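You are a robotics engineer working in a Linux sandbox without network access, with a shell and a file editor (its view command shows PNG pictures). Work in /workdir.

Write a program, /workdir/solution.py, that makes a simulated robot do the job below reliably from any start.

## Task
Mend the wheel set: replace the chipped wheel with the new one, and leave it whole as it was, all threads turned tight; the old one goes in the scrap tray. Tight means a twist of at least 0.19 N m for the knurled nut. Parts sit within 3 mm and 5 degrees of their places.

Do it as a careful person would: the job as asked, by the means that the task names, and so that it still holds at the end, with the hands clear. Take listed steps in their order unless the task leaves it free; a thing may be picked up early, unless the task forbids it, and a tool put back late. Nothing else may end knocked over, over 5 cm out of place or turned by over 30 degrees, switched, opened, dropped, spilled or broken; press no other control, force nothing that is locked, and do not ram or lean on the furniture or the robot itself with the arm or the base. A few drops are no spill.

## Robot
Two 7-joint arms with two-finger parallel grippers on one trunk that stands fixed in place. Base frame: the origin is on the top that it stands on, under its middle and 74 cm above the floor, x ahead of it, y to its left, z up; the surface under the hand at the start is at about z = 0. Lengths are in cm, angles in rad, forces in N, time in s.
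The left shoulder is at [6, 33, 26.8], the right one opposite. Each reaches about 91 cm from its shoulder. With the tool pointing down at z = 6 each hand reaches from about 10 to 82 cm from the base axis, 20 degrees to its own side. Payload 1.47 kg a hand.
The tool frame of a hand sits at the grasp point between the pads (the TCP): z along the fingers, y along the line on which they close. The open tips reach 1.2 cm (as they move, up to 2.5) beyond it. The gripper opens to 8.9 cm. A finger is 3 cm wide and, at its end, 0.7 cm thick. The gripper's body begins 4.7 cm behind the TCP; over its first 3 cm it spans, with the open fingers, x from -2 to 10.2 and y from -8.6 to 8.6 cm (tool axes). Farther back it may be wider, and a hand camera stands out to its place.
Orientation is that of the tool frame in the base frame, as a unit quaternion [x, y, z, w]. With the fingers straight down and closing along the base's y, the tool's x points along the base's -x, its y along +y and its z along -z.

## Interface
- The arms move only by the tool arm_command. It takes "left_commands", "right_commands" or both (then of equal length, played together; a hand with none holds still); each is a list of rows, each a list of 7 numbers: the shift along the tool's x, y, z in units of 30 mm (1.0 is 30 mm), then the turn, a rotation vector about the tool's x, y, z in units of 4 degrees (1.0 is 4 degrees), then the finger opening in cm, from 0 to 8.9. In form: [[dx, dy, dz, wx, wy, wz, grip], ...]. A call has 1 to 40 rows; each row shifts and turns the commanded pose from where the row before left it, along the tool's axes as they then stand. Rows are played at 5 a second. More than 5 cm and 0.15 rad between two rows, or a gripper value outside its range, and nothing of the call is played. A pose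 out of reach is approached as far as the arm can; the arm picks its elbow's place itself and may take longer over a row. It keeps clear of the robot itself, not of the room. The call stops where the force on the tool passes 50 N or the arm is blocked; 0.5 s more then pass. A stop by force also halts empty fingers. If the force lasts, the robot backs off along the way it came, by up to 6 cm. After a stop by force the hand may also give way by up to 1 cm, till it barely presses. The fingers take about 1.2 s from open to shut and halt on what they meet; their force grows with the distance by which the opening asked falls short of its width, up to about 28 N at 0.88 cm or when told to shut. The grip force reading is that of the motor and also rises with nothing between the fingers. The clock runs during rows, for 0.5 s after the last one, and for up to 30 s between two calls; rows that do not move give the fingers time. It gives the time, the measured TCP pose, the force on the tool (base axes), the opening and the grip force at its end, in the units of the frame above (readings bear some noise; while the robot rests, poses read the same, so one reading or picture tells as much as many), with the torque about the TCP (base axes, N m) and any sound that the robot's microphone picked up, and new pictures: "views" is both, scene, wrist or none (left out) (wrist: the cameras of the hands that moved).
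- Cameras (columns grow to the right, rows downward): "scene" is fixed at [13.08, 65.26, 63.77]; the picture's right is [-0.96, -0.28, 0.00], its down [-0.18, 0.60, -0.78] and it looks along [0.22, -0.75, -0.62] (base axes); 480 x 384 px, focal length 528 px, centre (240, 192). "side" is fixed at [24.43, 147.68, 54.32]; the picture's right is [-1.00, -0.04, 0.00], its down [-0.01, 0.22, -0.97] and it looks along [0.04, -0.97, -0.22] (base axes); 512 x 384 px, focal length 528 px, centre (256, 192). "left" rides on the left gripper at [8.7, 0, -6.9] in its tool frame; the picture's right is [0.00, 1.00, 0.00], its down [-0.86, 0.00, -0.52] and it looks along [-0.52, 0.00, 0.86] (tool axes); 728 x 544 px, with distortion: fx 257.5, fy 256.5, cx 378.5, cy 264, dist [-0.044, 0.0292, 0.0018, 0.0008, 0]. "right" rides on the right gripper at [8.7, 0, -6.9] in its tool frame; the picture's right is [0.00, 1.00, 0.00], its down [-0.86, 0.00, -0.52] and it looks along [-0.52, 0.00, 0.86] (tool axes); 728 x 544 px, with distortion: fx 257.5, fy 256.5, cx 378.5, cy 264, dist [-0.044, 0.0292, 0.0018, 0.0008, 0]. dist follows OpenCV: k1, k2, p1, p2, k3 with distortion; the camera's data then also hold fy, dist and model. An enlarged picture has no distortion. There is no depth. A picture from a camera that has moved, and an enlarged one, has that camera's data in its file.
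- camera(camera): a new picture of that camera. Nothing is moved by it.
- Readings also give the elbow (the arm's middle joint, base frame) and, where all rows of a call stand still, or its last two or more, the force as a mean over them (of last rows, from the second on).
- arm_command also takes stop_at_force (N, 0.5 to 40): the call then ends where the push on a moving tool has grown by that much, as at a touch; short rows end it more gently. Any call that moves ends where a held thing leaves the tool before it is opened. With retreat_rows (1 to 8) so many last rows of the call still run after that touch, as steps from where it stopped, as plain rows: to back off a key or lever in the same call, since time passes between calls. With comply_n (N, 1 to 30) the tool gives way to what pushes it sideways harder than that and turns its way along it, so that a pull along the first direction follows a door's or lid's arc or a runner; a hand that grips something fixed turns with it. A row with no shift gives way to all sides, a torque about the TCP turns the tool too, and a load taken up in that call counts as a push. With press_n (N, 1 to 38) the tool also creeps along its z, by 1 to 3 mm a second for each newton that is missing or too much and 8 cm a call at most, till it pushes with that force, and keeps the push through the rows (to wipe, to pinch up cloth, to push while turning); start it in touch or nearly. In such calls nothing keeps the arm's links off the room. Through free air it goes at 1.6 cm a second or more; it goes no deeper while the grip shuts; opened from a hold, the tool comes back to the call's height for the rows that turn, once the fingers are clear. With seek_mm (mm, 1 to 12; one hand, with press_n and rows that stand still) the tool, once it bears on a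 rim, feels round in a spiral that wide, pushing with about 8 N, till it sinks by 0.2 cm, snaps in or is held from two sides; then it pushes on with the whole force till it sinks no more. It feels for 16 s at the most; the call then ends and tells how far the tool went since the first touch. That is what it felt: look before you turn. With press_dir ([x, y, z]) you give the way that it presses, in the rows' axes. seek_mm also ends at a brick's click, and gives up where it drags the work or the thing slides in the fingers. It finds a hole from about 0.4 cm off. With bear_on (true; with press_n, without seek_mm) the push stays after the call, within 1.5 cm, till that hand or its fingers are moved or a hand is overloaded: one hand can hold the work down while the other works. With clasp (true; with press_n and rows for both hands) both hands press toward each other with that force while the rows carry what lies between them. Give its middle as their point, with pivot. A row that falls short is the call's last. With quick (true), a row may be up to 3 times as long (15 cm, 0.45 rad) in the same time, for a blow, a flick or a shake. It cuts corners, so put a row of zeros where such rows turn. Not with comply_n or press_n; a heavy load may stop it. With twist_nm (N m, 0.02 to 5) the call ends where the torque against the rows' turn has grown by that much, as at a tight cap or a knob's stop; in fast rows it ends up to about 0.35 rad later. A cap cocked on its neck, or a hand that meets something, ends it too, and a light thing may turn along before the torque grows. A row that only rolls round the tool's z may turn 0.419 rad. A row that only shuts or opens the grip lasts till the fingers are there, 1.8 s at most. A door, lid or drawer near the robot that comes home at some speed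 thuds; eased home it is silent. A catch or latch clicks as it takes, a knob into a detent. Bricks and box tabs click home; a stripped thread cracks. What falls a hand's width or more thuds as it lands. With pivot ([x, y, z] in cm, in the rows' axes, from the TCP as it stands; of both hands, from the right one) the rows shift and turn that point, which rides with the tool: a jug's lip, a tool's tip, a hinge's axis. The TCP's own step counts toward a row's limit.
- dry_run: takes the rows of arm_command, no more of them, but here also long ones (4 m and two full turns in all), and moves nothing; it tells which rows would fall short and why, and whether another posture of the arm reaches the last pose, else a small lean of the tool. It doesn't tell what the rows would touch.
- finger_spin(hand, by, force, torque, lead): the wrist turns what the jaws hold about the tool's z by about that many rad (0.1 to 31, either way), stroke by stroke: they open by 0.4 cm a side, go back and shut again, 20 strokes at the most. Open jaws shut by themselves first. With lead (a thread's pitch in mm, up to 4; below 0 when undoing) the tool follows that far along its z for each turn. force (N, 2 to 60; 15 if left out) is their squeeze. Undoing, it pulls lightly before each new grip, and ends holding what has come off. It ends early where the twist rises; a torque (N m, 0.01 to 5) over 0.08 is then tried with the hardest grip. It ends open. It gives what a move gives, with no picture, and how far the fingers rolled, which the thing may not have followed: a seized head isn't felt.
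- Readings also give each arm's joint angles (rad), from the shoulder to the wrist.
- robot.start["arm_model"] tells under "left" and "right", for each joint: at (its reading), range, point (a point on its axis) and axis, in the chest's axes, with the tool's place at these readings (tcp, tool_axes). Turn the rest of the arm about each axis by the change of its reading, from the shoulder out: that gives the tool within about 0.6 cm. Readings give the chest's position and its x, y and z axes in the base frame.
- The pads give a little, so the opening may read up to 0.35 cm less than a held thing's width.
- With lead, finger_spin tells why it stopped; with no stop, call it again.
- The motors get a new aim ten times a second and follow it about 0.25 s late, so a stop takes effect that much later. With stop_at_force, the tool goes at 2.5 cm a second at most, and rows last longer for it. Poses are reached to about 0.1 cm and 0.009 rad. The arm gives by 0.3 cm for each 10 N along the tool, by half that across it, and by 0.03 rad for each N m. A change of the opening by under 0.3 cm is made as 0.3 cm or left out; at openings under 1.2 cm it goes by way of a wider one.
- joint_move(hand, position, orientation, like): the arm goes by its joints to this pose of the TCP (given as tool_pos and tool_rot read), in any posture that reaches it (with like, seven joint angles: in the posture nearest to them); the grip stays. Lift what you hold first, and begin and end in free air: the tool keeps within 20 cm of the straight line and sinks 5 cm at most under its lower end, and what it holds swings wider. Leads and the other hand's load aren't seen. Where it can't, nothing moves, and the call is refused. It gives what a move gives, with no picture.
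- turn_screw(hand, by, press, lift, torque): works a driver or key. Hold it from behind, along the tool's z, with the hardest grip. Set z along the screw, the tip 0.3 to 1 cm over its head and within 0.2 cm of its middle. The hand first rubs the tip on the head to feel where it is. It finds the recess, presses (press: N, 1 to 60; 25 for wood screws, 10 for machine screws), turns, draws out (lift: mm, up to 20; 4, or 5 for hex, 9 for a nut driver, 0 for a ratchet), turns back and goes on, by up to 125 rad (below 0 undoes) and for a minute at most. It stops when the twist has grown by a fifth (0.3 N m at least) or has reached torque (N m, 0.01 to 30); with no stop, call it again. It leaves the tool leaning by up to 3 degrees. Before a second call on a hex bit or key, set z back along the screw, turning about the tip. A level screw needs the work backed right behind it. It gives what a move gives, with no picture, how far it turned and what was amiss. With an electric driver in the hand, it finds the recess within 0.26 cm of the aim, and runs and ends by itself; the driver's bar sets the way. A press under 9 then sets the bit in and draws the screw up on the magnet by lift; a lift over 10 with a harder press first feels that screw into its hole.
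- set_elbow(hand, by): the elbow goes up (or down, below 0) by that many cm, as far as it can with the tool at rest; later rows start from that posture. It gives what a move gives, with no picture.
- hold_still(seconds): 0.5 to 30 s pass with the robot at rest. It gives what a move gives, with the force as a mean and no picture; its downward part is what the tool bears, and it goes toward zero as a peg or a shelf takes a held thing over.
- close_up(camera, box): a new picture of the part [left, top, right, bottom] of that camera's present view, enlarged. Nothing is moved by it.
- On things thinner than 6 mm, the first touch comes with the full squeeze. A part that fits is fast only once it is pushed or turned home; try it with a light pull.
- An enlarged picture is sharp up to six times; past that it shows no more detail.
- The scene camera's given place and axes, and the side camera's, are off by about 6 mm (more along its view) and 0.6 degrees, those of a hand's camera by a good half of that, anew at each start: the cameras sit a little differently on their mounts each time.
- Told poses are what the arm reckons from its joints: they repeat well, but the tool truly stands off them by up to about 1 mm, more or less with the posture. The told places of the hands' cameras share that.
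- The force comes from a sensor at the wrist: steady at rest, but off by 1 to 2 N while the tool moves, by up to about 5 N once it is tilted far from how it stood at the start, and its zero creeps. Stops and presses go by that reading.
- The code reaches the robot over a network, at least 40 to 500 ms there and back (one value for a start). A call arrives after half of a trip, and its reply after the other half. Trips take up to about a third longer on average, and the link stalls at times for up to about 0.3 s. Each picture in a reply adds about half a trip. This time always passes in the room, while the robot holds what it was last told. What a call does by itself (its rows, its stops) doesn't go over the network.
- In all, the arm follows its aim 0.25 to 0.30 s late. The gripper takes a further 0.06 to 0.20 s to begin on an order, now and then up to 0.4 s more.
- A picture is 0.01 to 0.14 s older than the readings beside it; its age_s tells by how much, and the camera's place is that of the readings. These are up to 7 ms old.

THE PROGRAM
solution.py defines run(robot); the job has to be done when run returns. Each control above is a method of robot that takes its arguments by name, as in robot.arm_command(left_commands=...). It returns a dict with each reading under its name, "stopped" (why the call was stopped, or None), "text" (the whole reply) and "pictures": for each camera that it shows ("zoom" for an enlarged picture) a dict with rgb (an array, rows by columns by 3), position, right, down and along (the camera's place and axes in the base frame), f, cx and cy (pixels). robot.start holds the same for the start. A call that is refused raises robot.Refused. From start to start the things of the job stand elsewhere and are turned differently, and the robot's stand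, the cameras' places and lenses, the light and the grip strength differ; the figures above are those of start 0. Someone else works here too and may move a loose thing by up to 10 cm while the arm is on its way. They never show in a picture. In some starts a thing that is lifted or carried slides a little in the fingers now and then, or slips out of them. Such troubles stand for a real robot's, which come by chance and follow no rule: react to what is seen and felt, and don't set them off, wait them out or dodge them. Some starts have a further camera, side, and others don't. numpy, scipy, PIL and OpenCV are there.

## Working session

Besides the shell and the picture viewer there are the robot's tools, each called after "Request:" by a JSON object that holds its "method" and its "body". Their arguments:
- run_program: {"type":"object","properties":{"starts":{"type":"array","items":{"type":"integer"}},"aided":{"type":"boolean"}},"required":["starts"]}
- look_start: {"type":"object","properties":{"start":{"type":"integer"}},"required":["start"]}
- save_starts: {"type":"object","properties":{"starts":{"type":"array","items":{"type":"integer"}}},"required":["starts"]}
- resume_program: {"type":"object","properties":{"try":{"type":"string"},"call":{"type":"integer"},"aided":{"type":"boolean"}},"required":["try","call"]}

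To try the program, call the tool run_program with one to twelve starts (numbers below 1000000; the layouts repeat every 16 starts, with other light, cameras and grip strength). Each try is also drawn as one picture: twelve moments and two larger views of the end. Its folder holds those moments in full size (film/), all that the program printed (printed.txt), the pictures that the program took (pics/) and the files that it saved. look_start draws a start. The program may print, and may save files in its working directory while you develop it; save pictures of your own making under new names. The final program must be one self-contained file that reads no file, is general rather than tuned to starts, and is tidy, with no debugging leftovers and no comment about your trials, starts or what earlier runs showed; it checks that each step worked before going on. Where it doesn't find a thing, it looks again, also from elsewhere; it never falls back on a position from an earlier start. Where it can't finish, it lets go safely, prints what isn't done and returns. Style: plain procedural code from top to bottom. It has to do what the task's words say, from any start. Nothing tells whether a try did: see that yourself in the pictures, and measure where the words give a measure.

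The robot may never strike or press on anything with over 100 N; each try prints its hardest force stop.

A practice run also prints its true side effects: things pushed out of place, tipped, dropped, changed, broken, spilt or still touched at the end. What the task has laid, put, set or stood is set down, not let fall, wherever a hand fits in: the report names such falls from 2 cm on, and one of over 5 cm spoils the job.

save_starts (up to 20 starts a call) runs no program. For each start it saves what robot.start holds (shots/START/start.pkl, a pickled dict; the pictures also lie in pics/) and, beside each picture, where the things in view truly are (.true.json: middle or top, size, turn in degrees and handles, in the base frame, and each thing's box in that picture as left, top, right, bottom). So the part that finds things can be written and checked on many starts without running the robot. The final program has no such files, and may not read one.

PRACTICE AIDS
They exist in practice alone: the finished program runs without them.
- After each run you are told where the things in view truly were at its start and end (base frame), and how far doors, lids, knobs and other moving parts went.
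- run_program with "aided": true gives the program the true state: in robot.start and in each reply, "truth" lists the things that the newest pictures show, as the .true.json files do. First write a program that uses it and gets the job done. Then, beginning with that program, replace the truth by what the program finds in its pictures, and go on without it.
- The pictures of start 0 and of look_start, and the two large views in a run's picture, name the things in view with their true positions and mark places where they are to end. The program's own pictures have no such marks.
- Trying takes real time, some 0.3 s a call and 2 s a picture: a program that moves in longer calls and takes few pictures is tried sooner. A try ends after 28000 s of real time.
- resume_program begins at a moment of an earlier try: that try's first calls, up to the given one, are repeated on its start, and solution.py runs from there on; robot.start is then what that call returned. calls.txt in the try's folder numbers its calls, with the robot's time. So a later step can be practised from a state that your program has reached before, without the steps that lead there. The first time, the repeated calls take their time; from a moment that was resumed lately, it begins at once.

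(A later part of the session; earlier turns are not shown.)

```bash
cd /workdir; for f in dev/src/40_see.py dev/src/50_survey.py; do echo "#### $f"; cat $f; done
```

```text
#### dev/src/40_see.py
# ---------------------------------------------------------------- pictures

def make_view(picture, opening):
    """A hand camera picture, free of distortion, with the camera's corrected place."""
    matrix = np.array([[picture["f"], 0, picture["cx"]],
                       [0, picture.get("fy", picture["f"]), picture["cy"]], [0, 0, 1]])
    rgb = np.ascontiguousarray(picture["rgb"], np.float32)
    filled = np.ones(rgb.shape[:2], np.float32)
    if "dist" in picture:
        rgb, filled = [cv2.undistort(image, matrix, np.array(picture["dist"], float)) for image in (rgb, filled)]
    matrix[:2, :2] *= job.focal_scale
    told = np.column_stack([picture["right"], picture["down"], picture["along"]])
    tool_axes = told @ job.mount_axes.T
    return SimpleNamespace(
        rgb=rgb, filled=ndimage.minimum_filter(filled, 9, mode="constant"), matrix=matrix,
        position=picture["position"] + told @ job.camera_shift, axes=told @ job.camera_turn,
        tool=picture["position"] - tool_axes @ job.mount_place, tool_axes=tool_axes,
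        opening=opening, slopes={})


def project(view, points):
    local = (points - view.position) @ view.axes
    flat = local[..., :2] / np.maximum(local[..., 2:], 0.1)
    return flat * np.diag(view.matrix)[:2] + view.matrix[:2, 2]


def on_plane(view, pixel, z):
    """The point at height z that shows at this pixel."""
    ray = view.axes @ np.linalg.solve(view.matrix, [pixel[0], pixel[1], 1.0])
    return view.position + ray * (z - view.position[2]) / min(ray[2], -1e-3)


def sample(image, pixels):
    """The image's values at any array of pixel positions."""
    flat = pixels.reshape(-1, 2).astype(np.float32)
    padded = np.resize(flat, (len(flat) // 1000 + 1, 1000, 2))
    values = cv2.remap(image, padded, None, cv2.INTER_LINEAR, borderMode=cv2.BORDER_REPLICATE)
    return values.reshape(-1, *image.shape[2:])[:len(flat)].reshape(pixels.shape[:-1] + image.shape[2:])


def in_sight(view, points, margin=0.0):
    """Which points lie in the picture and are not hidden by the hand."""
    seen = sample(view.filled, project(view, points)) > 0.99
    eye = (view.position - view.tool) @ view.tool_axes
    rays = (points - view.position) @ view.tool_axes + 1e-9
    for low, high in hand_boxes(view.opening):
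        a, b = (low - margin - eye) / rays, (high + margin - eye) / rays
        enter, leave = np.minimum(a, b).max(axis=-1), np.maximum(a, b).min(axis=-1)
        seen &= (enter > leave) | (enter > 1) | (leave < 0)
    return seen


def behind_cylinder(eye, points, radius, low, high):
    """Which points a cylinder round the z axis hides from an eye."""
    rays = points - eye + 1e-9
    enter, leave = np.sort([np.clip((z - eye[2]) / rays[..., 2], 0, 1) for z in (high, low)], axis=0)
    nearest = -(rays[..., :2] @ eye[:2]) / (rays[..., :2] ** 2).sum(-1)
    passing = eye[:2] + np.clip(nearest, enter, leave)[..., None] * rays[..., :2]
    return (leave - enter > 0.001) & (np.linalg.norm(passing, axis=-1) < radius)


def edges_in_sight(view, points):
    """Which points are hidden neither by the hand nor by the spindle."""
    eye, around = view.position - job.spindle, points - job.spindle
    return (in_sight(view, points, 0.03) & ~behind_cylinder(eye, around, SPINDLE_RADIUS, 0, THREAD_START)
            & ~behind_cylinder(eye, around, THREAD_RADIUS, THREAD_START, SPINDLE_TOP))


def outline(name, eye, axis, count):
    """Points and tangents of the edges that a part shows to an eye, all taken from the part's middle."""
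    part = PARTS[name]
    turn = Rotation.from_euler("yz", [np.radians(tilt_of(axis)), np.arctan2(axis[1], axis[0])]).as_matrix()
    eye = eye @ turn + to_middle(name)
    points = [ring(height * UP, [radius], count) for radius, height in part.rings]
    tangents = [np.cross(UP, ring(0, [1], count))] * len(points)
    for radius, low, high in part.body:
        if np.hypot(*eye[:2]) > 3 * radius:
            spread = np.arccos(radius / np.hypot(*eye[:2]))
            for side in np.arctan2(eye[1], eye[0]) + np.array([-spread, spread]):
                levels = np.linspace(low, high, int(count * (high - low) / 9) + 3)[1:-1, None]
                points.append(radius * np.array([np.cos(side), np.sin(side), 0]) + levels * UP)
                tangents.append(np.tile(UP, (len(levels), 1)))
    points, tangents = np.vstack(points), np.vstack(tangents)
    shown = ~np.any([behind_cylinder(eye, points, radius - 0.06, *ends) for radius, *ends in part.body], axis=0)
    return (points[shown] - to_middle(name)) @ turn.T, tangents[shown] @ turn.T


def edge_normals(view, points, tangents):
    along = project(view, points + 0.01 * tangents) - project(view, points)
    return along[..., ::-1] * [1, -1] / np.linalg.norm(along, axis=-1, keepdims=True)


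def colour_slopes(view, blur):
    """Horizontal and vertical derivative of each colour, with dark tones stretched."""
    if blur not in view.slopes:
        image = cv2.GaussianBlur(np.sqrt(view.rgb + 4), (0, 0), blur)
        view.slopes[blur] = [cv2.Sobel(image, cv2.CV_32F, *order) * blur / 8 for order in ((1, 0), (0, 1))]
    return view.slopes[blur]


def edge_strength(slopes, pixels, normals):
    """How clearly an edge with the given normal runs through each pixel, and how steep it is."""
    du, dv = sample(slopes[0], pixels), sample(slopes[1], pixels)
    across = np.linalg.norm(du * normals[..., :1] + dv * normals[..., 1:], axis=-1)
    along = np.linalg.norm(du * normals[..., 1:] - dv * normals[..., :1], axis=-1)
    steep = np.maximum(across - 1.5 * along, 0)
    return steep / (across + 0.12), steep


def best_place(view, name, places, blur, axis=UP):
    """Of many places, the one where the picture shows the part's outline best, and that score."""
    middles = places + to_middle(name)
    middle = middles.mean(axis=0)
    points, tangents = outline(name, view.position - middle, axis, 36)
    shown = edges_in_sight(view, middle + points)
    if shown.sum() < 12:
        return places.mean(axis=0), 0.0
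    normals = edge_normals(view, middle + points[shown], tangents[shown])
    pixels = project(view, middles[:, None] + points[shown])
    scores = edge_strength(colour_slopes(view, blur), pixels, normals)[0].mean(axis=1)
    return places[scores.argmax()], scores.max()


def fit_outline(view, name, place, slack, axis=UP):
    """Refine a part's place and axis on the edges nearest to its outline.

    slack gives the freedom in x, y, z and in the two tilts (rad), the one about the tool's y first.
    The support of a fit is the share of its outline that lies on edges; its evidence is the length
    of those edges, less that of the missing ones.
    """
    middle = place + to_middle(name)
    scale = view.matrix[0, 0] / np.linalg.norm(middle - view.position)
    slopes = colour_slopes(view, max(0.8, 0.018 * scale))
    points, tangents = outline(name, view.position - middle, axis, 60)
    shown = edges_in_sight(view, middle + points)
    if shown.sum() < 20:
        return SimpleNamespace(place=place, axis=axis, support=0.0, evidence=0.0)
    points, slack = points[shown], np.maximum(slack, 1e-4)
    normals = edge_normals(view, middle + points, tangents[shown])
    across = np.cross(axis, view.tool_axes[:, 1] + 1e-6 * view.tool_axes[:, 0])
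    hinges = np.array([np.cross(across, axis), across]) / np.linalg.norm(across)

    def pixels_at(change):
        return project(view, middle + change[:3] + Rotation.from_rotvec(change[3:] @ hinges).apply(points))

    change = np.zeros(5)
    for window in (0.16, 0.12, 0.08, 0.06, 0.05, 0.05):
        window = max(window * scale, 1.5)
        steps = np.linspace(-window, window, 41)
        pixels = pixels_at(change)
        clear, steep = edge_strength(slopes, pixels[:, None] + steps[:, None] * normals[:, None],
                                     normals[:, None])
        peaks = steep * (steep == ndimage.maximum_filter1d(steep, 7, axis=1))
        peaks[:, [0, -1]] = 0
        pick = (np.sqrt(peaks) * np.exp(-(steps / window) ** 2)).argmax(axis=1)
        weight = clear[np.arange(len(pick)), pick] * (pick > 0)
        rates = np.column_stack([((pixels_at(change + 0.01 * unit) - pixels) * normals).sum(-1) / 0.01
                                 for unit in np.eye(5)])
        step = np.zeros(5)
        for _ in range(5):
            miss = (steps[pick] - rates @ step) / window
            trust = weight ** 2 / (1 + (3 * miss) ** 2) / window ** 2
            step = np.linalg.solve(rates.T * trust @ rates + np.diag(slack ** -2.0),
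                                   rates.T * trust @ steps[pick] - change / slack ** 2)
        change += step
    hit = (weight > 0.3) & (np.abs(miss) < 0.6)
    found, missing = [len(np.unique(np.round(pixels[which] / (0.25 * scale)), axis=0)) / 4 for which in (hit, ~hit)]
    return SimpleNamespace(place=place + change[:3], axis=Rotation.from_rotvec(change[3:] @ hinges).apply(axis),
                           support=hit.mean(), evidence=found - missing)


def full_view():
    return make_view(job.robot.camera(camera="left")["pictures"]["left"], job.reply["left_opening"])


def close_view(point, half_width):
    """An enlarged picture that reaches half_width above and below a point."""
    tool, axes = tool_now()
    camera = axes @ job.mount_axes
    local = (point - tool - axes @ job.mount_place) @ camera - job.camera_shift
    lens = job.robot.start["pictures"]["left"]
    size = np.array(lens["rgb"].shape[1::-1])
    half = np.clip(lens["f"] * half_width / local[2] * np.linalg.norm(local) / local[2], 45, size[1] / 2 - 2)
    half = np.array([half * size[0] / size[1], half])
    middle = np.clip(lens["f"] * local[:2] / local[2] + [lens["cx"], lens["cy"]], half, size - half)
    box = [int(v) for v in (*(middle - half), *(middle + half))]
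    return make_view(job.robot.close_up(camera="left", box=box)["pictures"]["zoom"], job.reply["left_opening"])


#### dev/src/50_survey.py
# ---------------------------------------------------------------- getting to know the bench

def map_points(z, cells=np.s_[:, :]):
    return np.stack([MAP_X[cells], MAP_Y[cells], np.full(MAP_X[cells].shape, float(z))], axis=-1)


def map_distance(point):
    return np.hypot(MAP_X - point[0], MAP_Y - point[1])


def tint(rgb):
    """Colour apart from brightness, as the logarithms of red and of blue against green."""
    return np.log((rgb[..., [0, 2]] + 6) / (rgb[..., 1:2] + 6))


def has_hue(rgb, hue, spread, saturation):
    hsv = cv2.cvtColor((rgb / 255).astype(np.float32).reshape(-1, 1, 3), cv2.COLOR_RGB2HSV).reshape(rgb.shape)
    return ((np.abs((hsv[..., 0] - hue + 180) % 360 - 180) < spread)
            & (hsv[..., 1] > saturation) & (hsv[..., 2] > 0.06))


def is_bench(rgb):
    """Lights and shadows weaken or deepen the bench's tint but keep its direction."""
    colour = tint(rgb)
    share = colour @ job.bench_tint / (job.bench_tint @ job.bench_tint)
    stray = np.linalg.norm(colour - share[..., None] * job.bench_tint, axis=-1)
    return (share > 0.33) & (share < 2.2) & (stray < 0.13) & (rgb.max(axis=-1) > 35)


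def learn_bench(views):
    """The bench's tint is the prevailing one in front of the robot."""
    points = map_points(0)[map_distance((20, 0)) < 25]
    colours = np.vstack([tint(sample(view.rgb, project(view, points[in_sight(view, points, 0.3)])))
                         for view in views])
    job.bench_tint = np.median(colours, axis=0)
    for _ in range(3):
        near = np.linalg.norm(colours - job.bench_tint, axis=1)
        job.bench_tint = np.median(colours[near < np.median(near)], axis=0)


def share_of(views, points, test):
    """The share of the visible points whose colour passes a test."""
    hits = [test(sample(view.rgb, project(view, points)))[in_sight(view, points)] for view in views]
    return np.concatenate(hits).sum() / max(sum(map(len, hits)), 1)


def find_spindle(views):
    """An orange cap, high over a green plate that has bare bench around it."""
    def orange(rgb):
        return has_hue(rgb, 20, 14, 0.45)

    def green(rgb):
        return has_hue(rgb, 145, 40, 0.15)

    cap_height = PARTS["cap"].seat + 1.0
    best, best_score = None, 0.08
    for view in views:
        mask = cv2.morphologyEx(orange(view.rgb).astype(np.uint8), cv2.MORPH_OPEN, np.ones((3, 3)))
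        _, _, stats, middles = cv2.connectedComponentsWithStats(mask)
        for area, middle in zip(stats[1:, cv2.CC_STAT_AREA], middles[1:]):
            foot = on_plane(view, middle, cap_height) * [1, 1, 0]
            if 40 < area < 2500:
                score = (share_of(views, ring(foot + cap_height * UP, [0.3]), orange) ** 2
                         * share_of(views, ring(foot + 1.2 * UP, [3.6, 4.1]), green)
                         * share_of(views, ring(foot, [9, 10]), is_bench))
                if score > best_score:
                    best, best_score = foot, score
    return best


def tray_frame(tray, x, y):
    """Coordinates along the tray's sides, for a tray given as (x, y, turn)."""
    cos, sin = np.cos(tray[2]), np.sin(tray[2])
    return cos * (x - tray[0]) + sin * (y - tray[1]), cos * (y - tray[1]) - sin * (x - tray[0])


def tray_distance(tray, x, y):
    """How far outside the tray's rim a point is; below zero inside."""
    a, b = tray_frame(tray, x, y)
    return np.maximum(np.abs(a) - TRAY_HALF[0], np.abs(b) - TRAY_HALF[1])


def find_tray(views):
    """The dark red rectangle of the tray's size with bench around it, as (x, y, turn), or None."""
    points = map_points(TRAY_RIM - 0.8)
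    evidence, counts = np.zeros(MAP_X.shape, np.float32), np.zeros(MAP_X.shape, np.float32)
    for view in views:
        seen = in_sight(view, points, 0.3)
        if job.held:
            place = held_place()
            seen &= ~behind_cylinder(view.position - place, points - place, radius_of(job.held) + 0.3, 0, 2)
        red = has_hue(sample(view.rgb, project(view, points)), 355, 20, 0.22)
        evidence += seen * np.where(red, 1, -1)
        counts += seen
    evidence, seen = evidence / np.maximum(counts, 1), np.minimum(counts, 1)
    x, y = np.meshgrid(*[np.arange(-13, 13.01, CELL)] * 2, indexing="ij")
    best, best_score = None, 0.6
    for turn in np.radians(np.arange(-90, 90, 5)):
        outside = tray_distance((0, 0, turn), x, y)
        inner, border = [cv2.filter2D(evidence, -1, zone / zone.sum())
                         / np.maximum(cv2.filter2D(seen, -1, zone / zone.sum()), 0.4)
                         for zone in (outside < 0, (outside > 0.5) & (outside < 3))]
        scores = (inner - border) / 2
        cell = np.unravel_index(scores.argmax(), scores.shape)
        if scores[cell] > best_score:
            best, best_score = np.array([MAP_X[cell], MAP_Y[cell], turn]), scores[cell]
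    print("   tray", best, "score %.2f" % best_score)  # DEV
    return best


def map_clutter(views):
    """Heights to keep over whatever is neither bare bench nor a thing of the job.

    Such things are taken to rise steeply from their edges, as the propped leaflet does.
    """
    points = map_points(0)
    bare, covered = np.zeros(MAP_X.shape, bool), np.zeros(MAP_X.shape, bool)
    for view in views:
        eye, around = view.position - job.spindle, points - job.spindle
        seen = (in_sight(view, points, 0.4) & ~behind_cylinder(eye, around, 3.2, 2, 11)
                & ~behind_cylinder(eye, around, 2.3, 11, 16.3))
        bench = is_bench(sample(cv2.GaussianBlur(view.rgb, (0, 0), 1.2), project(view, points)))
        bare |= seen & bench
        covered |= seen & ~bench
    others = tray_distance(job.tray, MAP_X, MAP_Y) > 2.5
    for name, place in job.lying.items():
        others &= map_distance(place) > radius_of(name) + 1.2
    sure, likely = [ndimage.binary_opening(mask & others, np.ones((4, 4))) for mask in (~bare, ~bare | covered)]
    taken = ndimage.binary_propagation(sure, mask=likely)
    heights = np.minimum(2 + 1.6 * CELL * ndimage.distance_transform_edt(taken), 28) * taken
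    heights[map_distance(job.spindle) < 8.5] = (PLATE_TOP + 0.2) * taken[map_distance(job.spindle) < 8.5]
    heights[(MAP_X < 8) & (np.abs(MAP_Y) < 5.5)] = 10.5
    heights[(MAP_X < 2) & (np.abs(MAP_Y) < 2.5)] = 45
    for foot in job.shoulder.values():
        heights[map_distance(foot) < 5.5] = 30
    job.clutter = heights.astype(np.float32)


def sight_cap(view, guess, spread):
    """The cap's middle in the camera's own axes, or None."""
    steps = np.arange(-spread, spread, 0.08)
    places = guess + np.stack(np.meshgrid(steps, steps, [0.0]), axis=-1).reshape(-1, 3)
    place, _ = best_place(view, "cap", places, 4)
    fit = fit_outline(view, "cap", place, [1, 1, 1, 0, 0])
    return (fit.place + to_middle("cap") - view.position) @ view.axes if fit.support > 0.6 else None


def solve_camera(sightings):
    """Find the spindle and the errors of the camera's mount and lens from views of the cap."""
    middle = PARTS["cap"].seat + height_of("cap") / 2

    def misses(unknown):
        cap, shift, turn, scale = unknown[:3], unknown[3:6], unknown[6:9], 1 + unknown[9]
        out = [shift / 0.4, turn / 0.006, [unknown[9] / 0.01, (cap[2] - middle) / 0.1]]
        for view, seen in sightings:
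            local = ((cap - view.position) @ view.axes - shift) @ Rotation.from_rotvec(turn).as_matrix()
            out += [(local[:2] / local[2] * scale * seen[2] - seen[:2]) / 0.025,
                    [(local[2] / scale - seen[2]) / (0.005 * seen[2])]]
        return np.concatenate(out)

    fit = optimize.least_squares(misses, [*job.spindle[:2], middle] + [0] * 7, loss="soft_l1")
    if np.median(np.abs(fit.fun)) > 1.5:
        raise Trouble("the views of the cap do not agree")
    job.spindle = fit.x[:3] * [1, 1, 0]
    job.camera_shift, job.focal_scale = fit.x[3:6], 1 + fit.x[9]
    job.camera_turn = Rotation.from_rotvec(fit.x[6:9]).as_matrix()


def calibrate():
    """Look at the cap from all round, since the camera sits a little off its told place."""
    guess = job.spindle + PARTS["cap"].seat * UP
    outward = bearing("left", guess)
    poses = [job.pose] + [np.array([*guess[:2], 21, outward + turn, 0]) for turn in (150, 75, -10)]
    poses += [grip_pose("new wheel", guess + 3 * UP, outward + turn, 45) for turn in (-35, -80)]
    sightings = []
    for pose in poses:
        if pose is poses[0] or travel(pose):
            view = close_view(guess + UP, 2.4)
            seen = sight_cap(view, guess, 1.3)
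            if seen is not None:
                sightings.append((view, seen))
    if len(sightings) < 4:
        raise Trouble("the cap on the spindle could not be made out")
    solve_camera(sightings)


def overview(poses):
    """Pictures of the bench from high up, each with the opening of the fingers."""
    pictures = []
    for pose in poses:
        pose = np.array(pose, float)
        route = [at_height(job.pose, max(job.pose[2], pose[2])), pose]
        if in_reach(*route) and follow(route):
            pictures.append((job.robot.camera(camera="left")["pictures"]["left"], job.reply["left_opening"]))
    return pictures


def survey():
    """Find the wheel set, the tray and the new wheel, and map what else stands on the bench."""
    pictures = []
    for poses in (OVERVIEWS[:3], OVERVIEWS[3:]):
        pictures += overview(poses)
        views = [make_view(*picture) for picture in pictures]
        learn_bench(views)
        job.spindle, job.tray = find_spindle(views), find_tray(views)
        if job.spindle is not None and job.tray is not None:
            break
    else:
        raise Trouble("the wheel set or the scrap tray was not found")
    job.mounted = [name for name in reversed(PARTS) if name != "new wheel"]
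    map_clutter(views)
    calibrate()
    views = [make_view(*picture) for picture in pictures]
    for _, place in spot_part("new wheel", views, [UP])[:1]:
        job.lying["new wheel"], job.axis["new wheel"] = place, UP
    map_clutter(views)
```

```bash
cd /workdir; for f in dev/src/55_find.py dev/src/60_plan.py; do echo "#### $f"; cat $f; done
```

```text
#### dev/src/55_find.py
# ---------------------------------------------------------------- finding parts

def square(middle, half, step, first=(1, 0, 0), second=(0, 1, 0)):
    steps = np.arange(-half, half + 1e-6, step)
    return (middle + steps[:, None, None] * np.array(first) + steps[:, None] * np.array(second)).reshape(-1, 3)


def has_colours(view, name, place, axis=UP):
    """Whether the colours on its face suit this part better than any other of its size."""
    def signature(colours):
        colours = np.array(colours, float)
        light = np.log(colours.mean(axis=1) + 6)
        return np.concatenate([tint(colours).ravel(), light - light.mean()])

    if name == "cap":
        return share_of([view], ring(place + to_middle(name), [0.5]), lambda rgb: has_hue(rgb, 20, 16, 0.4)) > 0.5
    if not PARTS[name].colours or tilt_of(axis) > 15:
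        return True
    top = place + height_of(name) * UP
    seen = signature([np.median(sample(view.rgb, project(view, ring(top, [radius]))), axis=0)
                      for radius, _ in PARTS[name].colours])
    kin = [other for other in PARTS if radius_of(other) == radius_of(name)]
    return name == min(kin, key=lambda other: np.linalg.norm(
        signature([rgb for _, rgb in PARTS[other].colours]) - seen))


def lies(name, tilts, spacing):
    """Directions in which a part's axis may point, at these tilts and about so many degrees apart."""
    return [axis for tilt in np.radians([tilt for tilt in tilts if tilt <= 90 or name in ONE_WAY_UP])
            for axis in ring(np.cos(tilt) * UP, [np.sin(tilt)], max(int(360 * np.sin(tilt) / spacing), 1))]


def best_few(found, count):
    """Of (score, place) pairs, the places with the highest scores that are not next to a better one."""
    found = sorted(found, key=lambda hit: -hit[0])
    print("   ranked", [(round(float(s), 2), p.round(1).tolist()) for k, (s, p) in enumerate(found) if all(np.linalg.norm(p - o) > 2 for _, o in found[:k])][:count])  # DEV
    return [place for k, (_, place) in enumerate(found)
            if all(np.linalg.norm(place - other) > 2 for _, other in found[:k])][:count]


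def room_for(name):
    """The cells of the map where a lost part may have got to."""
    region = (job.clutter < 8) & (map_distance(job.spindle) < 48)
    for other, place in job.lying.items():
        region &= map_distance(place) > radius_of(other) + radius_of(name) - 0.8
    return region


def spot_part(name, views, least, count):
    """Places in wide pictures that look like a part lying flat, the likeliest first."""
    found, region = [], room_for(name)
    for view, i, j in product(views, range(0, region.shape[0], 20), range(0, region.shape[1], 20)):
        tile = np.s_[i:i + 20, j:j + 20]
        if not region[tile].any():
            continue
        place, score = best_place(view, name, map_points(0, tile)[region[tile]], 1.0)
        if score > 0.25:
            place, score = best_place(view, name, square(place, 0.2, 0.05), 1.0)
        if (score > least and has_colours(view, name, place)
                and in_sight(view, ring(place, [radius_of(name)])).mean() > 0.7
                and share_of([view], ring(place, [radius_of(name) + 1.5]), is_bench) > 0.3):
            found.append((score, place))
    return best_few(found, count)


def spot_changes(name, pairs, count):
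    """Places of a part's size that have changed between earlier and present views, the clearest first."""
    points = map_points(1.0)
    known = [(place, radius_of(other), height_of(other) + rest_height(other, job.axis[other]))
             for other, place in job.lying.items()] + [(job.spindle + 2.8 * UP, 2.8, 10)]
    known += [(job.spindle + 12 * UP, 1.8, 4)]
    changes = []
    for before, now in pairs:
        seen = in_sight(before, points, 0.4) & in_sight(now, points, 0.4)
        for place, radius, height in known:
            seen &= ~behind_cylinder(now.position - place, map_points(0) - place, radius + 0.4, -0.5, height + 0.3)
        old, new = [np.log(sample(cv2.GaussianBlur(view.rgb, (0, 0), 0.7), project(view, points)) + 12)
                    for view in (before, now)]
        shade = ndimage.median_filter((new - old).mean(axis=-1)[::4, ::4], 11)
        new -= cv2.resize(shade, MAP_X.shape[::-1])[..., None]
        near = np.ones((5, 5))
        change = np.maximum(np.maximum(new - cv2.dilate(old, near), cv2.erode(old, near) - new), 0).max(axis=-1)
        changes.append(np.ma.array(np.clip(change - 0.05, 0, 0.3), mask=~seen))
    change = np.ma.mean(np.ma.array(changes), axis=0).filled(0).astype(np.float32)
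    size = radius_of(name) / CELL
    scores = (cv2.GaussianBlur(change, (0, 0), 0.7 * size) - cv2.GaussianBlur(change, (0, 0), 2 * size)) * room_for(name)
    peaks = (scores > 0.01) & (scores == ndimage.maximum_filter(scores, 9))
    job.dev = change  # DEV
    return best_few(list(zip(scores[peaks], map_points(0)[peaks])), count)


def floors_at(place):
    """The heights of what a part may lie on at a place."""
    if tray_distance(job.tray, *place[:2]) < 0:
        return [TRAY_FLOOR]
    return [0, PLATE_TOP] if np.linalg.norm((place - job.spindle)[:2]) < 7 else [0]


def first_guesses(view, name, guess, axes):
    """For each way to lie, the best place near a guess, the likeliest first."""
    guesses = []
    for axis, floor in product(axes, floors_at(guess)):
        half = to_middle(name)
        near = on_plane(view, project(view, guess + half), floor + rest_height(name, axis) + half[2]) - half
        guesses.append((*best_place(view, name, square(near, 1.5, 0.1), 4, axis), axis))
    return [(place, axis) for place, _, axis in sorted(guesses, key=lambda entry: -entry[1])]


def see_lie(view, name, guess):
    """The fit that explains an enlarged picture best: flat either way up, or else tilted in any way."""
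    flat = max([fit_outline(view, name, place, [1, 1, 0.1 * (axis[2] < 0), 0, 0], axis)
                for place, axis in first_guesses(view, name, guess, lies(name, (0, 180), 25))],
               key=lambda fit: fit.evidence)
    if flat.support > 0.8:
        return flat
    fits = [flat]
    for tilt in (28, 60, 90, 122, 152):
        for place, axis in first_guesses(view, name, guess, lies(name, [tilt], 22))[:4]:
            fit = fit_outline(view, name, place, [1, 1, 0.3, 0.3, 0.3], axis)
            fit = fit_outline(view, name, fit.place, [1, 1, 0.3, 0.3, 0.3], fit.axis)
            fit.evidence -= 1.5
            if 18 < tilt_of(fit.axis) < 162:
                fits.append(fit)
    return max(fits, key=lambda fit: fit.evidence)


def inspect(name, guess):
    """See from close by how a part lies near a guess, and note it.  False if it is not there."""
    view = close_view(guess + to_middle(name), radius_of(name) + 2.2)
    fit = see_lie(view, name, guess)
    print("   inspect", name, fit.place, "axis", fit.axis, "ev %.1f" % fit.evidence, "support %.2f" % fit.support, has_colours(view, name, fit.place, fit.axis))  # DEV
    if fit.support < 0.55 or not has_colours(view, name, fit.place, fit.axis):
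        return False
    job.lying[name] = fit.place
    job.axis[name] = -fit.axis if fit.axis[2] < 0 and name not in ONE_WAY_UP else fit.axis
    return True


def look_closer(name, guess):
    """Bring the camera over a place and inspect it."""
    points, heights = hand_points(job.opening), keep_out(1.0)
    poses = [np.array([*guess[:2], z, heading, 0]) for z in (7.5, 12, 19) for heading in headings(guess, 0)]
    return any(is_clear(pose, points, heights) and travel(pose) for pose in poses) and inspect(name, guess)


def search(name):
    """Look for a part that is not where it was: first from here, then from high up."""
    job.lying.pop(name, None)
    job.opening, found, tried = WIDE_OPEN, [], []
    for number in range(len(OVERVIEWS) + 1):
        views = [make_view(*picture) for picture in overview([OVERVIEWS[number - 1]])] if number else [full_view()]
        found = sorted(found + spot_part(name, views, lies(name, (0, 180, 90), 40)), key=lambda hit: -hit[0])
        print("   spotted", [(round(score, 2), place) for score, place in found[:4]])  # DEV
        for score, place in found[:10] if number == len(OVERVIEWS) else [hit for hit in found if hit[0] > 0.5][:2]:
            if all(np.linalg.norm(place - other) > 1.5 for other in tried):
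                tried.append(place)
                if look_closer(name, place):
                    return
    raise Trouble(f"the {name} was not found")


def height_on_spindle(name):
    """How high a part sits on the spindle under the hand, or None if it is not there."""
    seat, rest = PARTS[name].seat, PARTS[name].seat + STANDS_PROUD.get(name, 0)
    for low, high, least in ((seat - 0.3, rest + 0.5, 0.5), (rest + 0.5, SPINDLE_TOP + 0.1, 0.7)):
        view = close_view(job.spindle + (high + height_of(name)) * UP, radius_of(name) + 1.5)
        place, _ = best_place(view, name, job.spindle + np.arange(low, high, 0.05)[:, None] * UP, 4)
        fit = fit_outline(view, name, place, [0.1, 0.1, 0.1, 0, 0])
        print("   onspindle", name, fit.place, "off", fit.place - job.spindle - seat * UP, "support %.2f" % fit.support, has_colours(view, name, fit.place))  # DEV
        if fit.support > least and has_colours(view, name, fit.place):
            return fit.place[2]
    return None


def gauge():
    """Measure how the held part sits in the fingers.  False if it has slid too far to be fitted."""
    if job.askew:
        return False
    name, axes = job.held, tool_now()[1]
    view = close_view(held_place() + to_middle(name), radius_of(name) + 1.2)
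    guess = view.tool + view.tool_axes @ job.offset
    place, _ = best_place(view, name, square(guess, 1.4, 0.06, axes[:, 0], axes[:, 2]), 4)
    fit = fit_outline(view, name, place, [0.3, 0.3, 0.3, 0.05, 0])
    print("   gauge", name, "shift", (fit.place - guess) @ axes, "world", fit.place - guess, "pitch %.1f support %.2f" % (tilt_of(fit.axis), fit.support))  # DEV
    if fit.support > 0.45:
        job.offset = (fit.place - view.tool) @ view.tool_axes
    usual = -grip_pose(name, np.zeros(3), 0, job.level)[:3] @ axes_of([0, 0, 0, 0, job.level])
    return fit.support > 0.45 and tilt_of(fit.axis) < 6 and np.linalg.norm(job.offset - usual) < 0.7


#### dev/src/60_plan.py
# ---------------------------------------------------------------- planning

def keep_out(margin, skip=None, floor=0.0):
    """The height that the hand must stay over, for each cell of the map; what is under floor is left out."""
    heights = job.clutter.copy()
    outside = tray_distance(job.tray, MAP_X, MAP_Y)
    discs = [(job.spindle, SPINDLE_RADIUS, SPINDLE_TOP), (job.spindle, 2.3, PARTS["new wheel"].seat)]
    discs += [(job.spindle, radius_of(name), PARTS[name].seat + height_of(name) + 0.2) for name in job.mounted]
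    discs += [(place, radius_of(name), place[2] + height_of(name) + rest_height(name, job.axis[name]))
              for name, place in job.lying.items() if name != skip]
    for middle, radius, top in discs:
        heights = np.maximum(heights, top * (map_distance(middle) < radius + 0.1))
    heights = np.maximum(heights, TRAY_RIM * (np.abs(outside + 0.3) < 0.6))
    heights = (heights * (heights > floor)).astype(np.float32)
    size = 2 * int(round(margin / CELL)) + 1
    heights = cv2.dilate(heights, cv2.getStructuringElement(cv2.MORPH_ELLIPSE, (size, size)))
    return np.where(heights > 0, heights + margin, 0)


def height_at(heights, points):
    i = np.clip(np.round((points[..., 0] - MAP_X[0, 0]) / CELL).astype(int), 0, heights.shape[0] - 1)
    j = np.clip(np.round((points[..., 1] - MAP_Y[0, 0]) / CELL).astype(int), 0, heights.shape[1] - 1)
    return heights[i, j]


def fill_box(low, high, step):
    sides = [np.linspace(a, b, int(np.ceil((b - a) / step)) + 1) for a, b in zip(low, high)]
    return np.stack(np.meshgrid(*sides), axis=-1).reshape(-1, 3)


def hand_points(opening):
    """Points that fill the fingers, the body, the camera and the wrist, in the tool frame."""
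    rear = [((-3.8, -4.9, -15), (3.8, 4.9, -10)), ((-5.6, -1.7, -12), (-3, 1.7, -8)),
            ((7.6, -1.7, -10), (10.9, 1.7, -6.4)), ((3.5, -0.7, -12.6), (8, 0.7, -9.5)),
            ((-4.5, -4.5, -27), (4.5, 4.5, -15))]
    return np.vstack([fill_box(low, high, 1.0) for low, high in hand_boxes(opening)]
                     + [fill_box(low, high, 1.5) for low, high in rear])


def overlap(pose, points, heights):
    """How much the hand, and the wrist joint that stands out toward the elbow, reach under the heights."""
    axes = axes_of(pose)
    wrist = pose[:3] - WRIST_LENGTH * axes[:, 2]
    to_elbow = job.shoulder["left"] + 25 * UP - wrist
    to_elbow -= (to_elbow @ axes[:, 2]) * axes[:, 2]
    joint = wrist + 7.6 * to_elbow / np.linalg.norm(to_elbow) + fill_box([-4, -4, -5], [4, 4, -5], 2)
    world = np.vstack([pose[:3] + points @ axes.T, joint])
    return np.maximum(height_at(heights, world) - world[:, 2], 0).sum()


def is_clear(pose, points, heights):
    return overlap(pose, points, heights) == 0


def route_to(target):
    """Up, across and down to a pose, as low as is clear of everything; None if there is no way."""
    points = hand_points(max(job.reply["left_opening"], job.opening))
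    if job.held:
        level = axes_of([0, 0, 0, 0, job.level])
        points = np.vstack([points, job.offset + ring(np.zeros(3), [0.5, radius_of(job.held)]) @ level])
    heights = np.maximum(keep_out(1.0), 1.5)
    stops = [job.pose, target]
    turns = [pose[3] - bearing("left", pose) for pose in stops]
    if turns[0] * turns[1] < 0:    # a leaning hand that swings past the arm's own line winds the arm up
        stops[1:1] = [np.array([*pose[:4], min(pose[4], 10)]) for pose in stops]
    for z in np.arange(max(job.pose[2], target[2]), 40, 1.0):
        legs = [at_height(pose, z) for pose in stops]
        if all(is_clear(pose, points, heights)
               for a, b in zip(legs, legs[1:]) for pose in [a] + waypoints(a, b, 1.5)):
            return legs + [target]
    return None


def travel(target, onward=None):
    """Take the hand to a pose through free air, if it and the pose after it are in reach."""
    route = route_to(target)
    return route is not None and in_reach(*route, *([] if onward is None else [onward])) and follow(route)


def headings(place, lean):
    """Headings worth trying at a place, the handiest first."""
    if lean > 20:
        turns = (-35, -55, -75, -95, -45, -65, -20, 25, 45, -115, 65, 85, 35, 55, 75, -135)
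    else:
        turns = (0, 30, -30, 60, -60, 90, -90, 120, -120, 150, -150, 170)
    return bearing("left", place) + np.array(turns)


def taking_pose(name, heading, lean):
    place, axis = job.lying[name], job.axis[name]
    if tilt_of(axis) < 8:
        return grip_pose(name, place, heading, lean)
    return askew_pose(name, place, axis, heading, lean)


def ways_to_take(name, lean):
    """Groups of (heading, lean) with which a lying part may be taken, the most useful group first.

    A tilted part has to be taken along its axis.  It can be turned upright the further, the
    more its top points the way of the heading and the less the hand leans.
    """
    place, axis = job.lying[name], job.axis[name]
    tilt = tilt_of(axis)
    if tilt < 8 or tilt > 172:
        leans = dict.fromkeys((lean, 45, 25, 0) if tilt < 8 else (LEAST_LEAN, 0, 25, 45))
        return [[(heading, angle) for heading in headings(place, angle)] for angle in leans]
    outward = bearing("left", place)
    toward, away = outward + (np.degrees(np.arctan2(axis[1], axis[0])) + [180, 0] - outward) % 360 - 180
    leans = (LEAST_LEAN, 0) if tilt > 100 else (0, LEAST_LEAN)
    return [[(toward, angle)] for angle in leans] + [[(away, angle), (toward, angle)] for angle in (0, 25, 45)]


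def grip_poses(name, lean):
    """Poses that can take a lying part: those with room to spare, then those that may brush something low."""
    points = hand_points(open_width(name))
    floor = job.lying[name][2] - rest_height(name, job.axis[name]) + 0.6
    maps, tight = [keep_out(margin, name, floor) for margin in (1.25, 0.75, 0.25)], []
    for ways in ways_to_take(name, lean):
        poses = [taking_pose(name, *way) for way in ways]
        for heights in maps:
            clear = [is_clear(pose, points, heights) for pose in poses]
            yield from [pose for pose, free in zip(poses, clear) if free]
            poses = [pose for pose, free in zip(poses, clear) if not free]
        tight += poses
    tall = keep_out(0.25, name, TRAY_RIM + 0.1)
    yield from sorted([pose for pose in tight if is_clear(pose, points, tall)],
                      key=lambda pose: overlap(pose, points, maps[-1]))


def free_spots(name, lean, next_lean):
    """Places on the bare bench, near the spindle first, with a heading to set a part down there.

    Each leaves room to take the part again with the next lean.
    """
    points, heights = hand_points(open_width(name)), keep_out(1.25)
    room = CELL * ndimage.distance_transform_edt((keep_out(0) == 0) & (tray_distance(job.tray, MAP_X, MAP_Y) > 0))
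    spots = square(job.spindle, 36, 1.5)
    spots = spots[(height_at(room, spots) > radius_of(name) + 2.2) & (spots[:, 0] > job.shoulder["left"][0])]
    for other, place in job.lying.items():
        gap = 5.5 if other == "new wheel" else 3.0
        spots = spots[np.linalg.norm(spots - place, axis=1) > radius_of(name) + radius_of(other) + gap]
    crowding = sum(np.maximum(limit - np.linalg.norm((spots - foot)[:, :2], axis=1), 0)
                   for foot, limit in ((job.shoulder["right"], 23), (job.shoulder["left"], 28), (0, 16)))
    refused = []
    for spot in spots[np.argsort(np.linalg.norm(spots - job.spindle, axis=1) + 2 * crowding)]:
        if any(np.linalg.norm(spot - other) < 3 for other in refused):
            continue
        now, later = [[heading for heading in headings(spot, angle)[:4]
                       if is_clear(grip_pose(name, spot, heading, angle), points, heights)]
                      for angle in (lean, next_lean)]
        if job.askew:
            now = [heading for heading in now
                   if is_clear(grip_pose(name, spot, heading + 180 * (lean < 0), LEAST_LEAN), points, heights)]
        if now and later and (lean == next_lean or in_reach(
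                *(route_to(grip_pose(name, spot + 3 * UP, later[0], next_lean)) or []),
                grip_pose(name, spot, later[0], next_lean))):
            for heading in now[:2]:
                yield spot, heading
        if now and later:
            refused.append(spot)
```

```bash
cd /workdir; for f in dev/src/70_hands.py dev/src/75_spindle.py dev/src/80_begin.py dev/src/90_run.py; do echo "#### $f"; cat $f; done
```

```text
#### dev/src/70_hands.py
# ---------------------------------------------------------------- taking and putting

def feel_down(z, limit):
    """Go straight down to a little past a height, the last part slowly, and stop at a touch."""
    near = at_height(job.pose, min(z + 0.6, job.pose[2]))
    return not play(waypoints(job.pose, near, 0.4) + waypoints(near, at_height(near, z - 0.7), 0.15),
                    stop_at_force=limit)


def rise(by, step=1.5):
    move(at_height(job.pose, job.pose[2] + by), step=step)


def take_hold(name, place, axis=UP):
    """Shut the fingers on a part.  False, with the fingers open again, if it is not between them."""
    job.askew = tilt_of(axis) >= 8
    job.width = 2 * radius_of(name) if job.askew else grip_width(name)
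    set_fingers(0.0)
    if not grips(job.width):
        set_fingers(open_width(name))
        return False
    tool, axes = tool_now()
    job.held, job.level, job.offset = name, job.pose[4], (place - tool) @ axes
    if job.askew:
        plan_turn((place + to_middle(name) - tool) @ axes, axis @ axes)
    return True


def plan_turn(middle, axis):
    """Arrange to set the held part down turned as far upright as the hand can lean.

    Its middle and axis are given in the tool frame.
    """
    upright = (np.degrees(np.arctan2(axis[0], -axis[2])) + 150) % 360 - 150
    job.level = float(np.clip(upright, LEAST_LEAN, MOST_LEAN))
    turned = axes_of([0, 0, 0, 0, job.level])
    foot = turned @ middle - to_middle(job.held) - rest_height(job.held, turned @ axis) * UP
    foot[2] = min(foot[2], (hand_points(job.width) @ turned[2]).min())
    job.offset = foot @ turned


def let_go():
    name, job.held = job.held, None
    set_fingers(open_width(name))


def carrying_pose(place, heading):
    """The pose that brings the held part, upright, to a place."""
    pose = np.array([*place, heading, job.level], float)
    pose[:3] -= axes_of(pose) @ job.offset
    return pose


def held_place():
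    tool, axes = tool_now()
    return tool + axes @ job.offset


def pick_up(name, lean):
    """Take a lying part, with the given lean if that can be done."""
    refused = []
    for _ in range(8):
        if name not in job.lying:
            search(name)
        guess, axis = job.lying[name], job.axis[name]
        job.opening = open_width(name)
        pose = next((pose for pose in grip_poses(name, lean)
                     if all(np.abs(pose - other).max() > 4 for other in refused)
                     and travel(at_height(pose, pose[2] + 4), pose)), None)
        if pose is None:
            raise Trouble(f"the hand cannot get at the {name}")
        if not inspect(name, guess):
            search(name)
        elif np.linalg.norm(job.lying[name] - guess) < 0.7 and job.axis[name] @ axis > 0.97:
            pose = taking_pose(name, *pose[3:])
            move(at_height(pose, pose[2] + 2.5))
            if not move(pose, step=0.4, stop_at_force=5):
                rise(0.2)
            if job.pose[2] > pose[2] + 0.6:
                refused.append(pose)
            elif take_hold(name, job.lying[name], job.axis[name]):
                del job.lying[name]
                return rise(2.5)
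            rise(4)
    raise Trouble(f"the {name} could not be picked up")


def set_down(spot, heading):
    """Stand the held part on a spot.  False, still holding it, if that cannot be done."""
    name, pose = job.held, carrying_pose(spot, heading)
    if not travel(at_height(pose, pose[2] + 3.2), pose):
        return False
    sits_well = gauge()
    feel_down(carrying_pose(spot, heading)[2], 4)
    print("   set_down", name, held_place())  # DEV
    if held_place()[2] > spot[2] + (0.5 if sits_well else 1.1):
        job.clutter[map_distance(spot) < radius_of(name) + 1] = 3
        rise(2)
        return False
    job.lying[name], job.axis[name] = np.array([*held_place()[:2], spot[2]]), UP
    let_go()
    rise(4)
    inspect(name, job.lying[name])
    return True


def put_aside(next_lean):
    """Stand the held part on a free spot of the bench."""
    name = job.held
    for tries, (spot, heading) in enumerate(free_spots(name, job.level, next_lean)):
        if set_down(spot, heading):
            return
        if tries > 80:
            break
    raise Trouble(f"there is no room to set the {name} down")


def fetch(name, lean):
    """End up holding a part upright with this lean, turning it over or moving it first if need be."""
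    for _ in range(8):
        pick_up(name, lean)
        if job.level == lean and not job.askew:
            return
        put_aside(lean)
    raise Trouble(f"the {name} could not be taken the right way up")


def locate_tray():
    """Look for the tray from where the hand is, then from high up."""
    tray = find_tray([full_view()])
    for pose in OVERVIEWS:
        if tray is None:
            tray = find_tray([make_view(*picture) for picture in overview([pose])])
    if tray is None:
        raise Trouble("the scrap tray was not found")
    job.tray = tray


def put_in_tray():
    """Stand the held part in the middle of the tray.  False if the hand cannot get there."""
    name = job.held
    for _ in range(4):
        spot = np.array([*job.tray[:2], TRAY_FLOOR])
        points, heights = hand_points(open_width(name)), keep_out(0.5)
        heading = next((heading for heading in headings(spot, job.level)
                        if is_clear(carrying_pose(spot, heading), points, heights)
                        and travel(carrying_pose(spot + 5 * UP, heading), carrying_pose(spot, heading))), None)
        if heading is None:
            return False
        locate_tray()
        if np.linalg.norm(job.tray[:2] - spot[:2]) < 2 and set_down(spot, heading):
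            return True
    return False


#### dev/src/75_spindle.py
# ---------------------------------------------------------------- on the spindle

def spindle_heading(name):
    """A heading with which the hand reaches a part's seat, and from which it is now above it."""
    lean, seat = PARTS[name].lean, job.spindle + PARTS[name].seat * UP
    above = job.spindle + (SPINDLE_TOP + (1.2 if job.held else 2.0)) * UP
    heights = keep_out(0.25, floor=2) * (map_distance(job.spindle) > 3.5)
    for heading in headings(seat, lean):
        high, low = [carrying_pose(place, heading) if job.held else grip_pose(name, place, heading, lean)
                     for place in (above, seat)]
        if is_clear(low, hand_points(open_width(name)), heights) and travel(high, low):
            return heading
    raise Trouble(f"the hand cannot reach the {name}'s place on the spindle")


def look_on_spindle(name):
    """Go over the spindle with open fingers and see how high a part sits there, if at all."""
    job.opening = open_width(name)
    spindle_heading(name)
    height = height_on_spindle(name)
    if height is None:
        rise(1.5)
        height = height_on_spindle(name)
    return height


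def grip_on_spindle(name):
    height = look_on_spindle(name)
    if height is None:
        raise Trouble(f"the {name} is not on the spindle")
    seat = PARTS[name].seat
    place = job.spindle + (height if height > seat + 0.5 else seat) * UP
    if not (move(grip_pose(name, place, *job.pose[3:]), step=0.5, stop_at_force=6) and take_hold(name, place)):
        raise Trouble(f"the {name} could not be gripped on the spindle")


def lift_off():
    """Draw the held part up off the spindle."""
    name = job.held
    top = job.pose[2] + SPINDLE_TOP + 1.2 - held_place()[2]
    if not move(at_height(job.pose, top), step=0.5, stop_at_force=15):
        raise Trouble(f"the {name} binds on the spindle")
    job.mounted.remove(name)
    gauge()  # DEV


def work_down(rest):
    """Lower the held part along the spindle, yielding sideways where it binds.  True once it rests."""
    free = force()
    for limit in (6, 8, 8, 11, 11, 14, 14):
        feel_down(job.pose[2] + rest - held_place()[2], limit)
        print("   work_down", job.held, "over rest %.2f" % (held_place()[2] - rest), force() - free)  # DEV
        if held_place()[2] > rest + 0.35:
            gauge()
        if held_place()[2] < rest + 0.35:
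            return held_place()[2] > rest - 0.6
        if held_place()[2] > SPINDLE_TOP - 0.2:
            break
        move(job.pose + [*(0.015 * (force() - free)[:2]), 0.3, 0, 0])
    return False


def slide_on():
    """Bring the held part over the spindle and down onto what is there.  False if it will not go."""
    name = job.held
    heading = spindle_heading(name)
    for nudge in [(0, 0), (0, 0), (0.15, 0), (-0.15, 0), (0, 0.15), (0, -0.15)]:
        if not gauge():
            break
        move(carrying_pose([*(job.spindle[:2] + nudge), SPINDLE_TOP + 0.9], heading))
        if work_down(PARTS[name].seat + STANDS_PROUD.get(name, 0)):
            return True
        move(carrying_pose(job.spindle + (SPINDLE_TOP + 1.2) * UP, heading), step=0.5)
    return False


def stroke_ends(z):
    """The headings between which the hand can turn on the spindle, the lower one first."""
    here = job.pose[3] - np.degrees(job.reply["left_joint angles"][6])
    ends = []
    for side in (-1, 1):
        for turn in range(160, -61, -10):
            end = np.array([*job.spindle[:2], z, here + side * turn, 0])
            if in_reach(at_height(job.pose, z), end):
                ends.append(end[3] - side * 5)
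                break
    if len(ends) < 2 or ends[1] - ends[0] < 60:
        raise Trouble("there is no room to turn the nut")
    return ends


def spin(start, heading, climb=0.0):
    """Poses that only roll the hand from a pose to a heading, rising by climb."""
    end = np.array([start[0], start[1], start[2] + climb, heading, 0])
    return list(np.linspace(start, end, int(abs(heading - start[3]) / 23.5) + 2)[1:])


def regrip(z, heading):
    """Let go of the nut, swing back and take it again at a height.  Gives the idle force and twist."""
    job.held = None
    start = np.array([*job.spindle[:2], job.pose[2], job.pose[3], 0])
    play([job.pose, start] + spin(start, heading, z - start[2]), open_width("nut") - 0.5)
    idle = force()[2], twist()
    if not take_hold("nut", job.spindle + (z - grip_pose("nut", np.zeros(3), 0, 0)[2]) * UP):
        raise Trouble("the nut could not be gripped again")
    return idle


def unscrew_nut():
    """Turn the held nut up its thread, stroke by stroke, until it follows a light pull."""
    z = job.pose[2]
    first, last = stroke_ends(z)
    climb = THREAD_PITCH * (last - first) / 360
    while z < grip_pose("nut", SPINDLE_TOP * UP, 0, 0)[2]:
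        idle_force, _ = regrip(z, first)
        z += climb
        poses = spin(job.pose, last, climb)
        if not play(poses + [at_height(poses[-1], z + 0.35)] * 4):
            last = job.pose[3] - 10
        elif force()[2] > idle_force - 3:
            return
        else:
            play([poses[-1]])
    raise Trouble("the nut does not come off")


def tighten(z, heading):
    """Turn the seated nut on in small steps.  Gives the greatest twist that was reached."""
    _, idle_twist = regrip(z, heading)
    most = 0.0
    for _ in range(25):
        move(job.pose - [0, 0, 0, 2, 0])
        most = max(most, twist() - idle_twist)
        if most >= WELL_TIGHT:
            break
    return most


def screw_down_nut():
    """Run the nut down its thread until it bears on the flange, then turn it tight."""
    grip_on_spindle("nut")
    z, home = job.pose[2], grip_pose("nut", PARTS["nut"].seat * UP, 0, 0)[2]
    first, last = stroke_ends(z)
    sink = THREAD_PITCH * (last - first) / 360
    for _ in range(int(2.5 * STANDS_PROUD["nut"] / sink)):
        regrip(z, last)
        z = max(z - sink, home)
        pressed = at_height(job.pose, job.pose[2] - 0.15)
        if play([pressed] + spin(pressed, first, z - job.pose[2]), twist_nm=0.1):
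            continue
        gauge()
        if held_place()[2] < PARTS["nut"].seat + 0.25:
            most = tighten(home, (first + last) / 2 + 25)
            print("   twist", most)  # DEV
            if most < TIGHT + 0.04:
                continue
            return let_go()
        z = job.pose[2]
        play(spin(job.pose, min(job.pose[3] + 180, last), THREAD_PITCH / 2))
    raise Trouble("the nut does not come tight")


def press_cap():
    """Push the cap down with the shut finger tips until it clicks."""
    top = PARTS["cap"].seat + 1.7 + tip_reach(0)
    set_fingers(0.0)
    move(np.array([*job.spindle[:2], top + 0.8, job.pose[3], 0]))
    idle_force = force()[2]
    feel_down(top, 3)
    while not job.clicked and force()[2] - idle_force < 36 and job.pose[2] > top - 3:
        move(at_height(job.pose, job.pose[2] - 0.2))
    move(at_height(job.pose, top + 2))
    if not job.clicked:
        raise Trouble("the cap does not click home")


#### dev/src/80_begin.py
# ---------------------------------------------------------------- the job

def begin(robot):
    job.robot, job.reply = robot, robot.start
    chest = np.array(robot.start["chest position"])
    job.shoulder = {hand: chest + robot.start["arm_model"][hand]["point"][0] for hand in ("left", "right")}
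    point, axes = job.aim = tool_now()
    heading = np.degrees(np.arctan2(axes[1, 0], axes[0, 0]))
    job.pose = np.array([*point, (heading + 250) % 360 - 250, np.degrees(np.arccos(-axes[2, 2]))])
    job.opening, job.held, job.clicked = WIDE_OPEN, None, False
    job.mounted, job.lying, job.axis = [], {}, {}
    picture = robot.start["pictures"]["left"]
    job.mount_place = (picture["position"] - point) @ axes
    job.mount_axes = axes.T @ np.column_stack([picture["right"], picture["down"], picture["along"]])
    job.camera_shift, job.camera_turn, job.focal_scale = np.zeros(3), np.eye(3), 1.0


#### dev/src/90_run.py
def release():
    """Empty the hand: let go of a part that is on the spindle or has slipped out, else set it down."""
    if not job.held:
        return
    place = held_place()
    if grips(job.width) and (np.linalg.norm((place - job.spindle)[:2]) > 1 or place[2] > SPINDLE_TOP - 0.5):
        put_aside(PARTS[job.held].lean)
    else:
        let_go()


def recover(name):
    """After a step has gone wrong, find out where its part is now."""
    last, gripped = held_place() if job.held else job.lying.get(name, job.spindle), job.held and grips(job.width)
    release()
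    job.mounted = [other for other in job.mounted if other != name]
    if gripped and name in job.lying:
        return
    job.robot.hold_still(seconds=1.5)
    if np.linalg.norm((last - job.spindle)[:2]) < 4 and look_on_spindle(name) is not None:
        job.mounted.append(name)
    else:
        move(at_height(job.pose, max(job.pose[2], 12)))
        search(name)


def is_in_the_way(name):
    place = job.lying[name]
    return np.linalg.norm((place - job.spindle)[:2]) < 8 or tray_distance(job.tray, *place[:2]) < 0


def take_off(name):
    """Take a part off the spindle and stand it on the bench, or in the tray if it is the old wheel."""
    if name in job.mounted:
        grip_on_spindle(name)
        if name == "cap":
            rise(1.5, step=0.15)
        if name == "nut":
            unscrew_nut()
        lift_off()
        if name != "chipped wheel" or not put_in_tray():
            put_aside(0 if name == "chipped wheel" else PARTS[name].lean)
    elif name != "chipped wheel" and is_in_the_way(name):
        pick_up(name, PARTS[name].lean)
        put_aside(PARTS[name].lean)


def scrap(name):
    """See to it that the old wheel lies flat in the tray."""
    for _ in range(4):
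        locate_tray()
        if tray_distance(job.tray, *job.lying[name][:2]) < 1 - radius_of(name) and tilt_of(job.axis[name]) < 8:
            return
        fetch(name, 0)
        if not put_in_tray():
            put_aside(0)
    raise Trouble(f"the {name} could not be put in the tray")


def sits_right(name):
    height = look_on_spindle(name)
    return height is not None and height < PARTS[name].seat + STANDS_PROUD.get(name, 0) + 0.6


def put_on(name):
    """Put a part from the bench on the spindle, and see that it sits there."""
    if name in job.mounted and not sits_right(name):
        take_off(name)
    if name not in job.mounted:
        fetch(name, PARTS[name].lean)
        job.clicked = False
        if not slide_on():
            raise Trouble(f"the {name} does not go on the spindle")
        let_go()
        job.mounted.append(name)
        if not sits_right(name):
            raise Trouble(f"the {name} does not go down to its seat")
    if name == "nut":
        screw_down_nut()
    if name == "cap":
        press_cap()


def persist(step, name):
    """Do a step, and take it up again from wherever its part is when something goes wrong."""
    for attempt in range(6):
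        try:
            if attempt:
                recover(name)
            return step(name)
        except Trouble as trouble:
            print("   trouble", trouble)  # DEV
            reason = str(trouble)
    raise Trouble(reason)


def stand_clear():
    """Set down whatever is still held and take the hand up, clear of the work."""
    release()
    move(at_height(job.pose, max(job.pose[2], 30)))


def run(robot):
    begin(robot)
    order = [name for name in PARTS if name != "new wheel"]
    steps = [(take_off, name) for name in order] + [(scrap, "chipped wheel")]
    steps += [(put_on, name) for name in reversed(PARTS) if name != "chipped wheel"]
    try:
        park_right_arm()
        survey()
        print('spindle', job.spindle, 'tray', job.tray, job.lying, job.camera_shift, job.focal_scale)  # DEV
        while steps:
            print("==", steps[0][0].__name__, steps[0][1])  # DEV
            persist(*steps[0])
            steps.pop(0)
    except (Trouble, robot.Refused) as trouble:
        print(f"Stopped: {trouble}.")
        print("Not done:", ", ".join(f"{step.__name__.replace('_', ' ')} the {name}" for step, name in steps))
    try:
        stand_clear()
    except (Trouble, robot.Refused) as trouble:
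        print(f"The hand could not be taken clear: {trouble}.")
```

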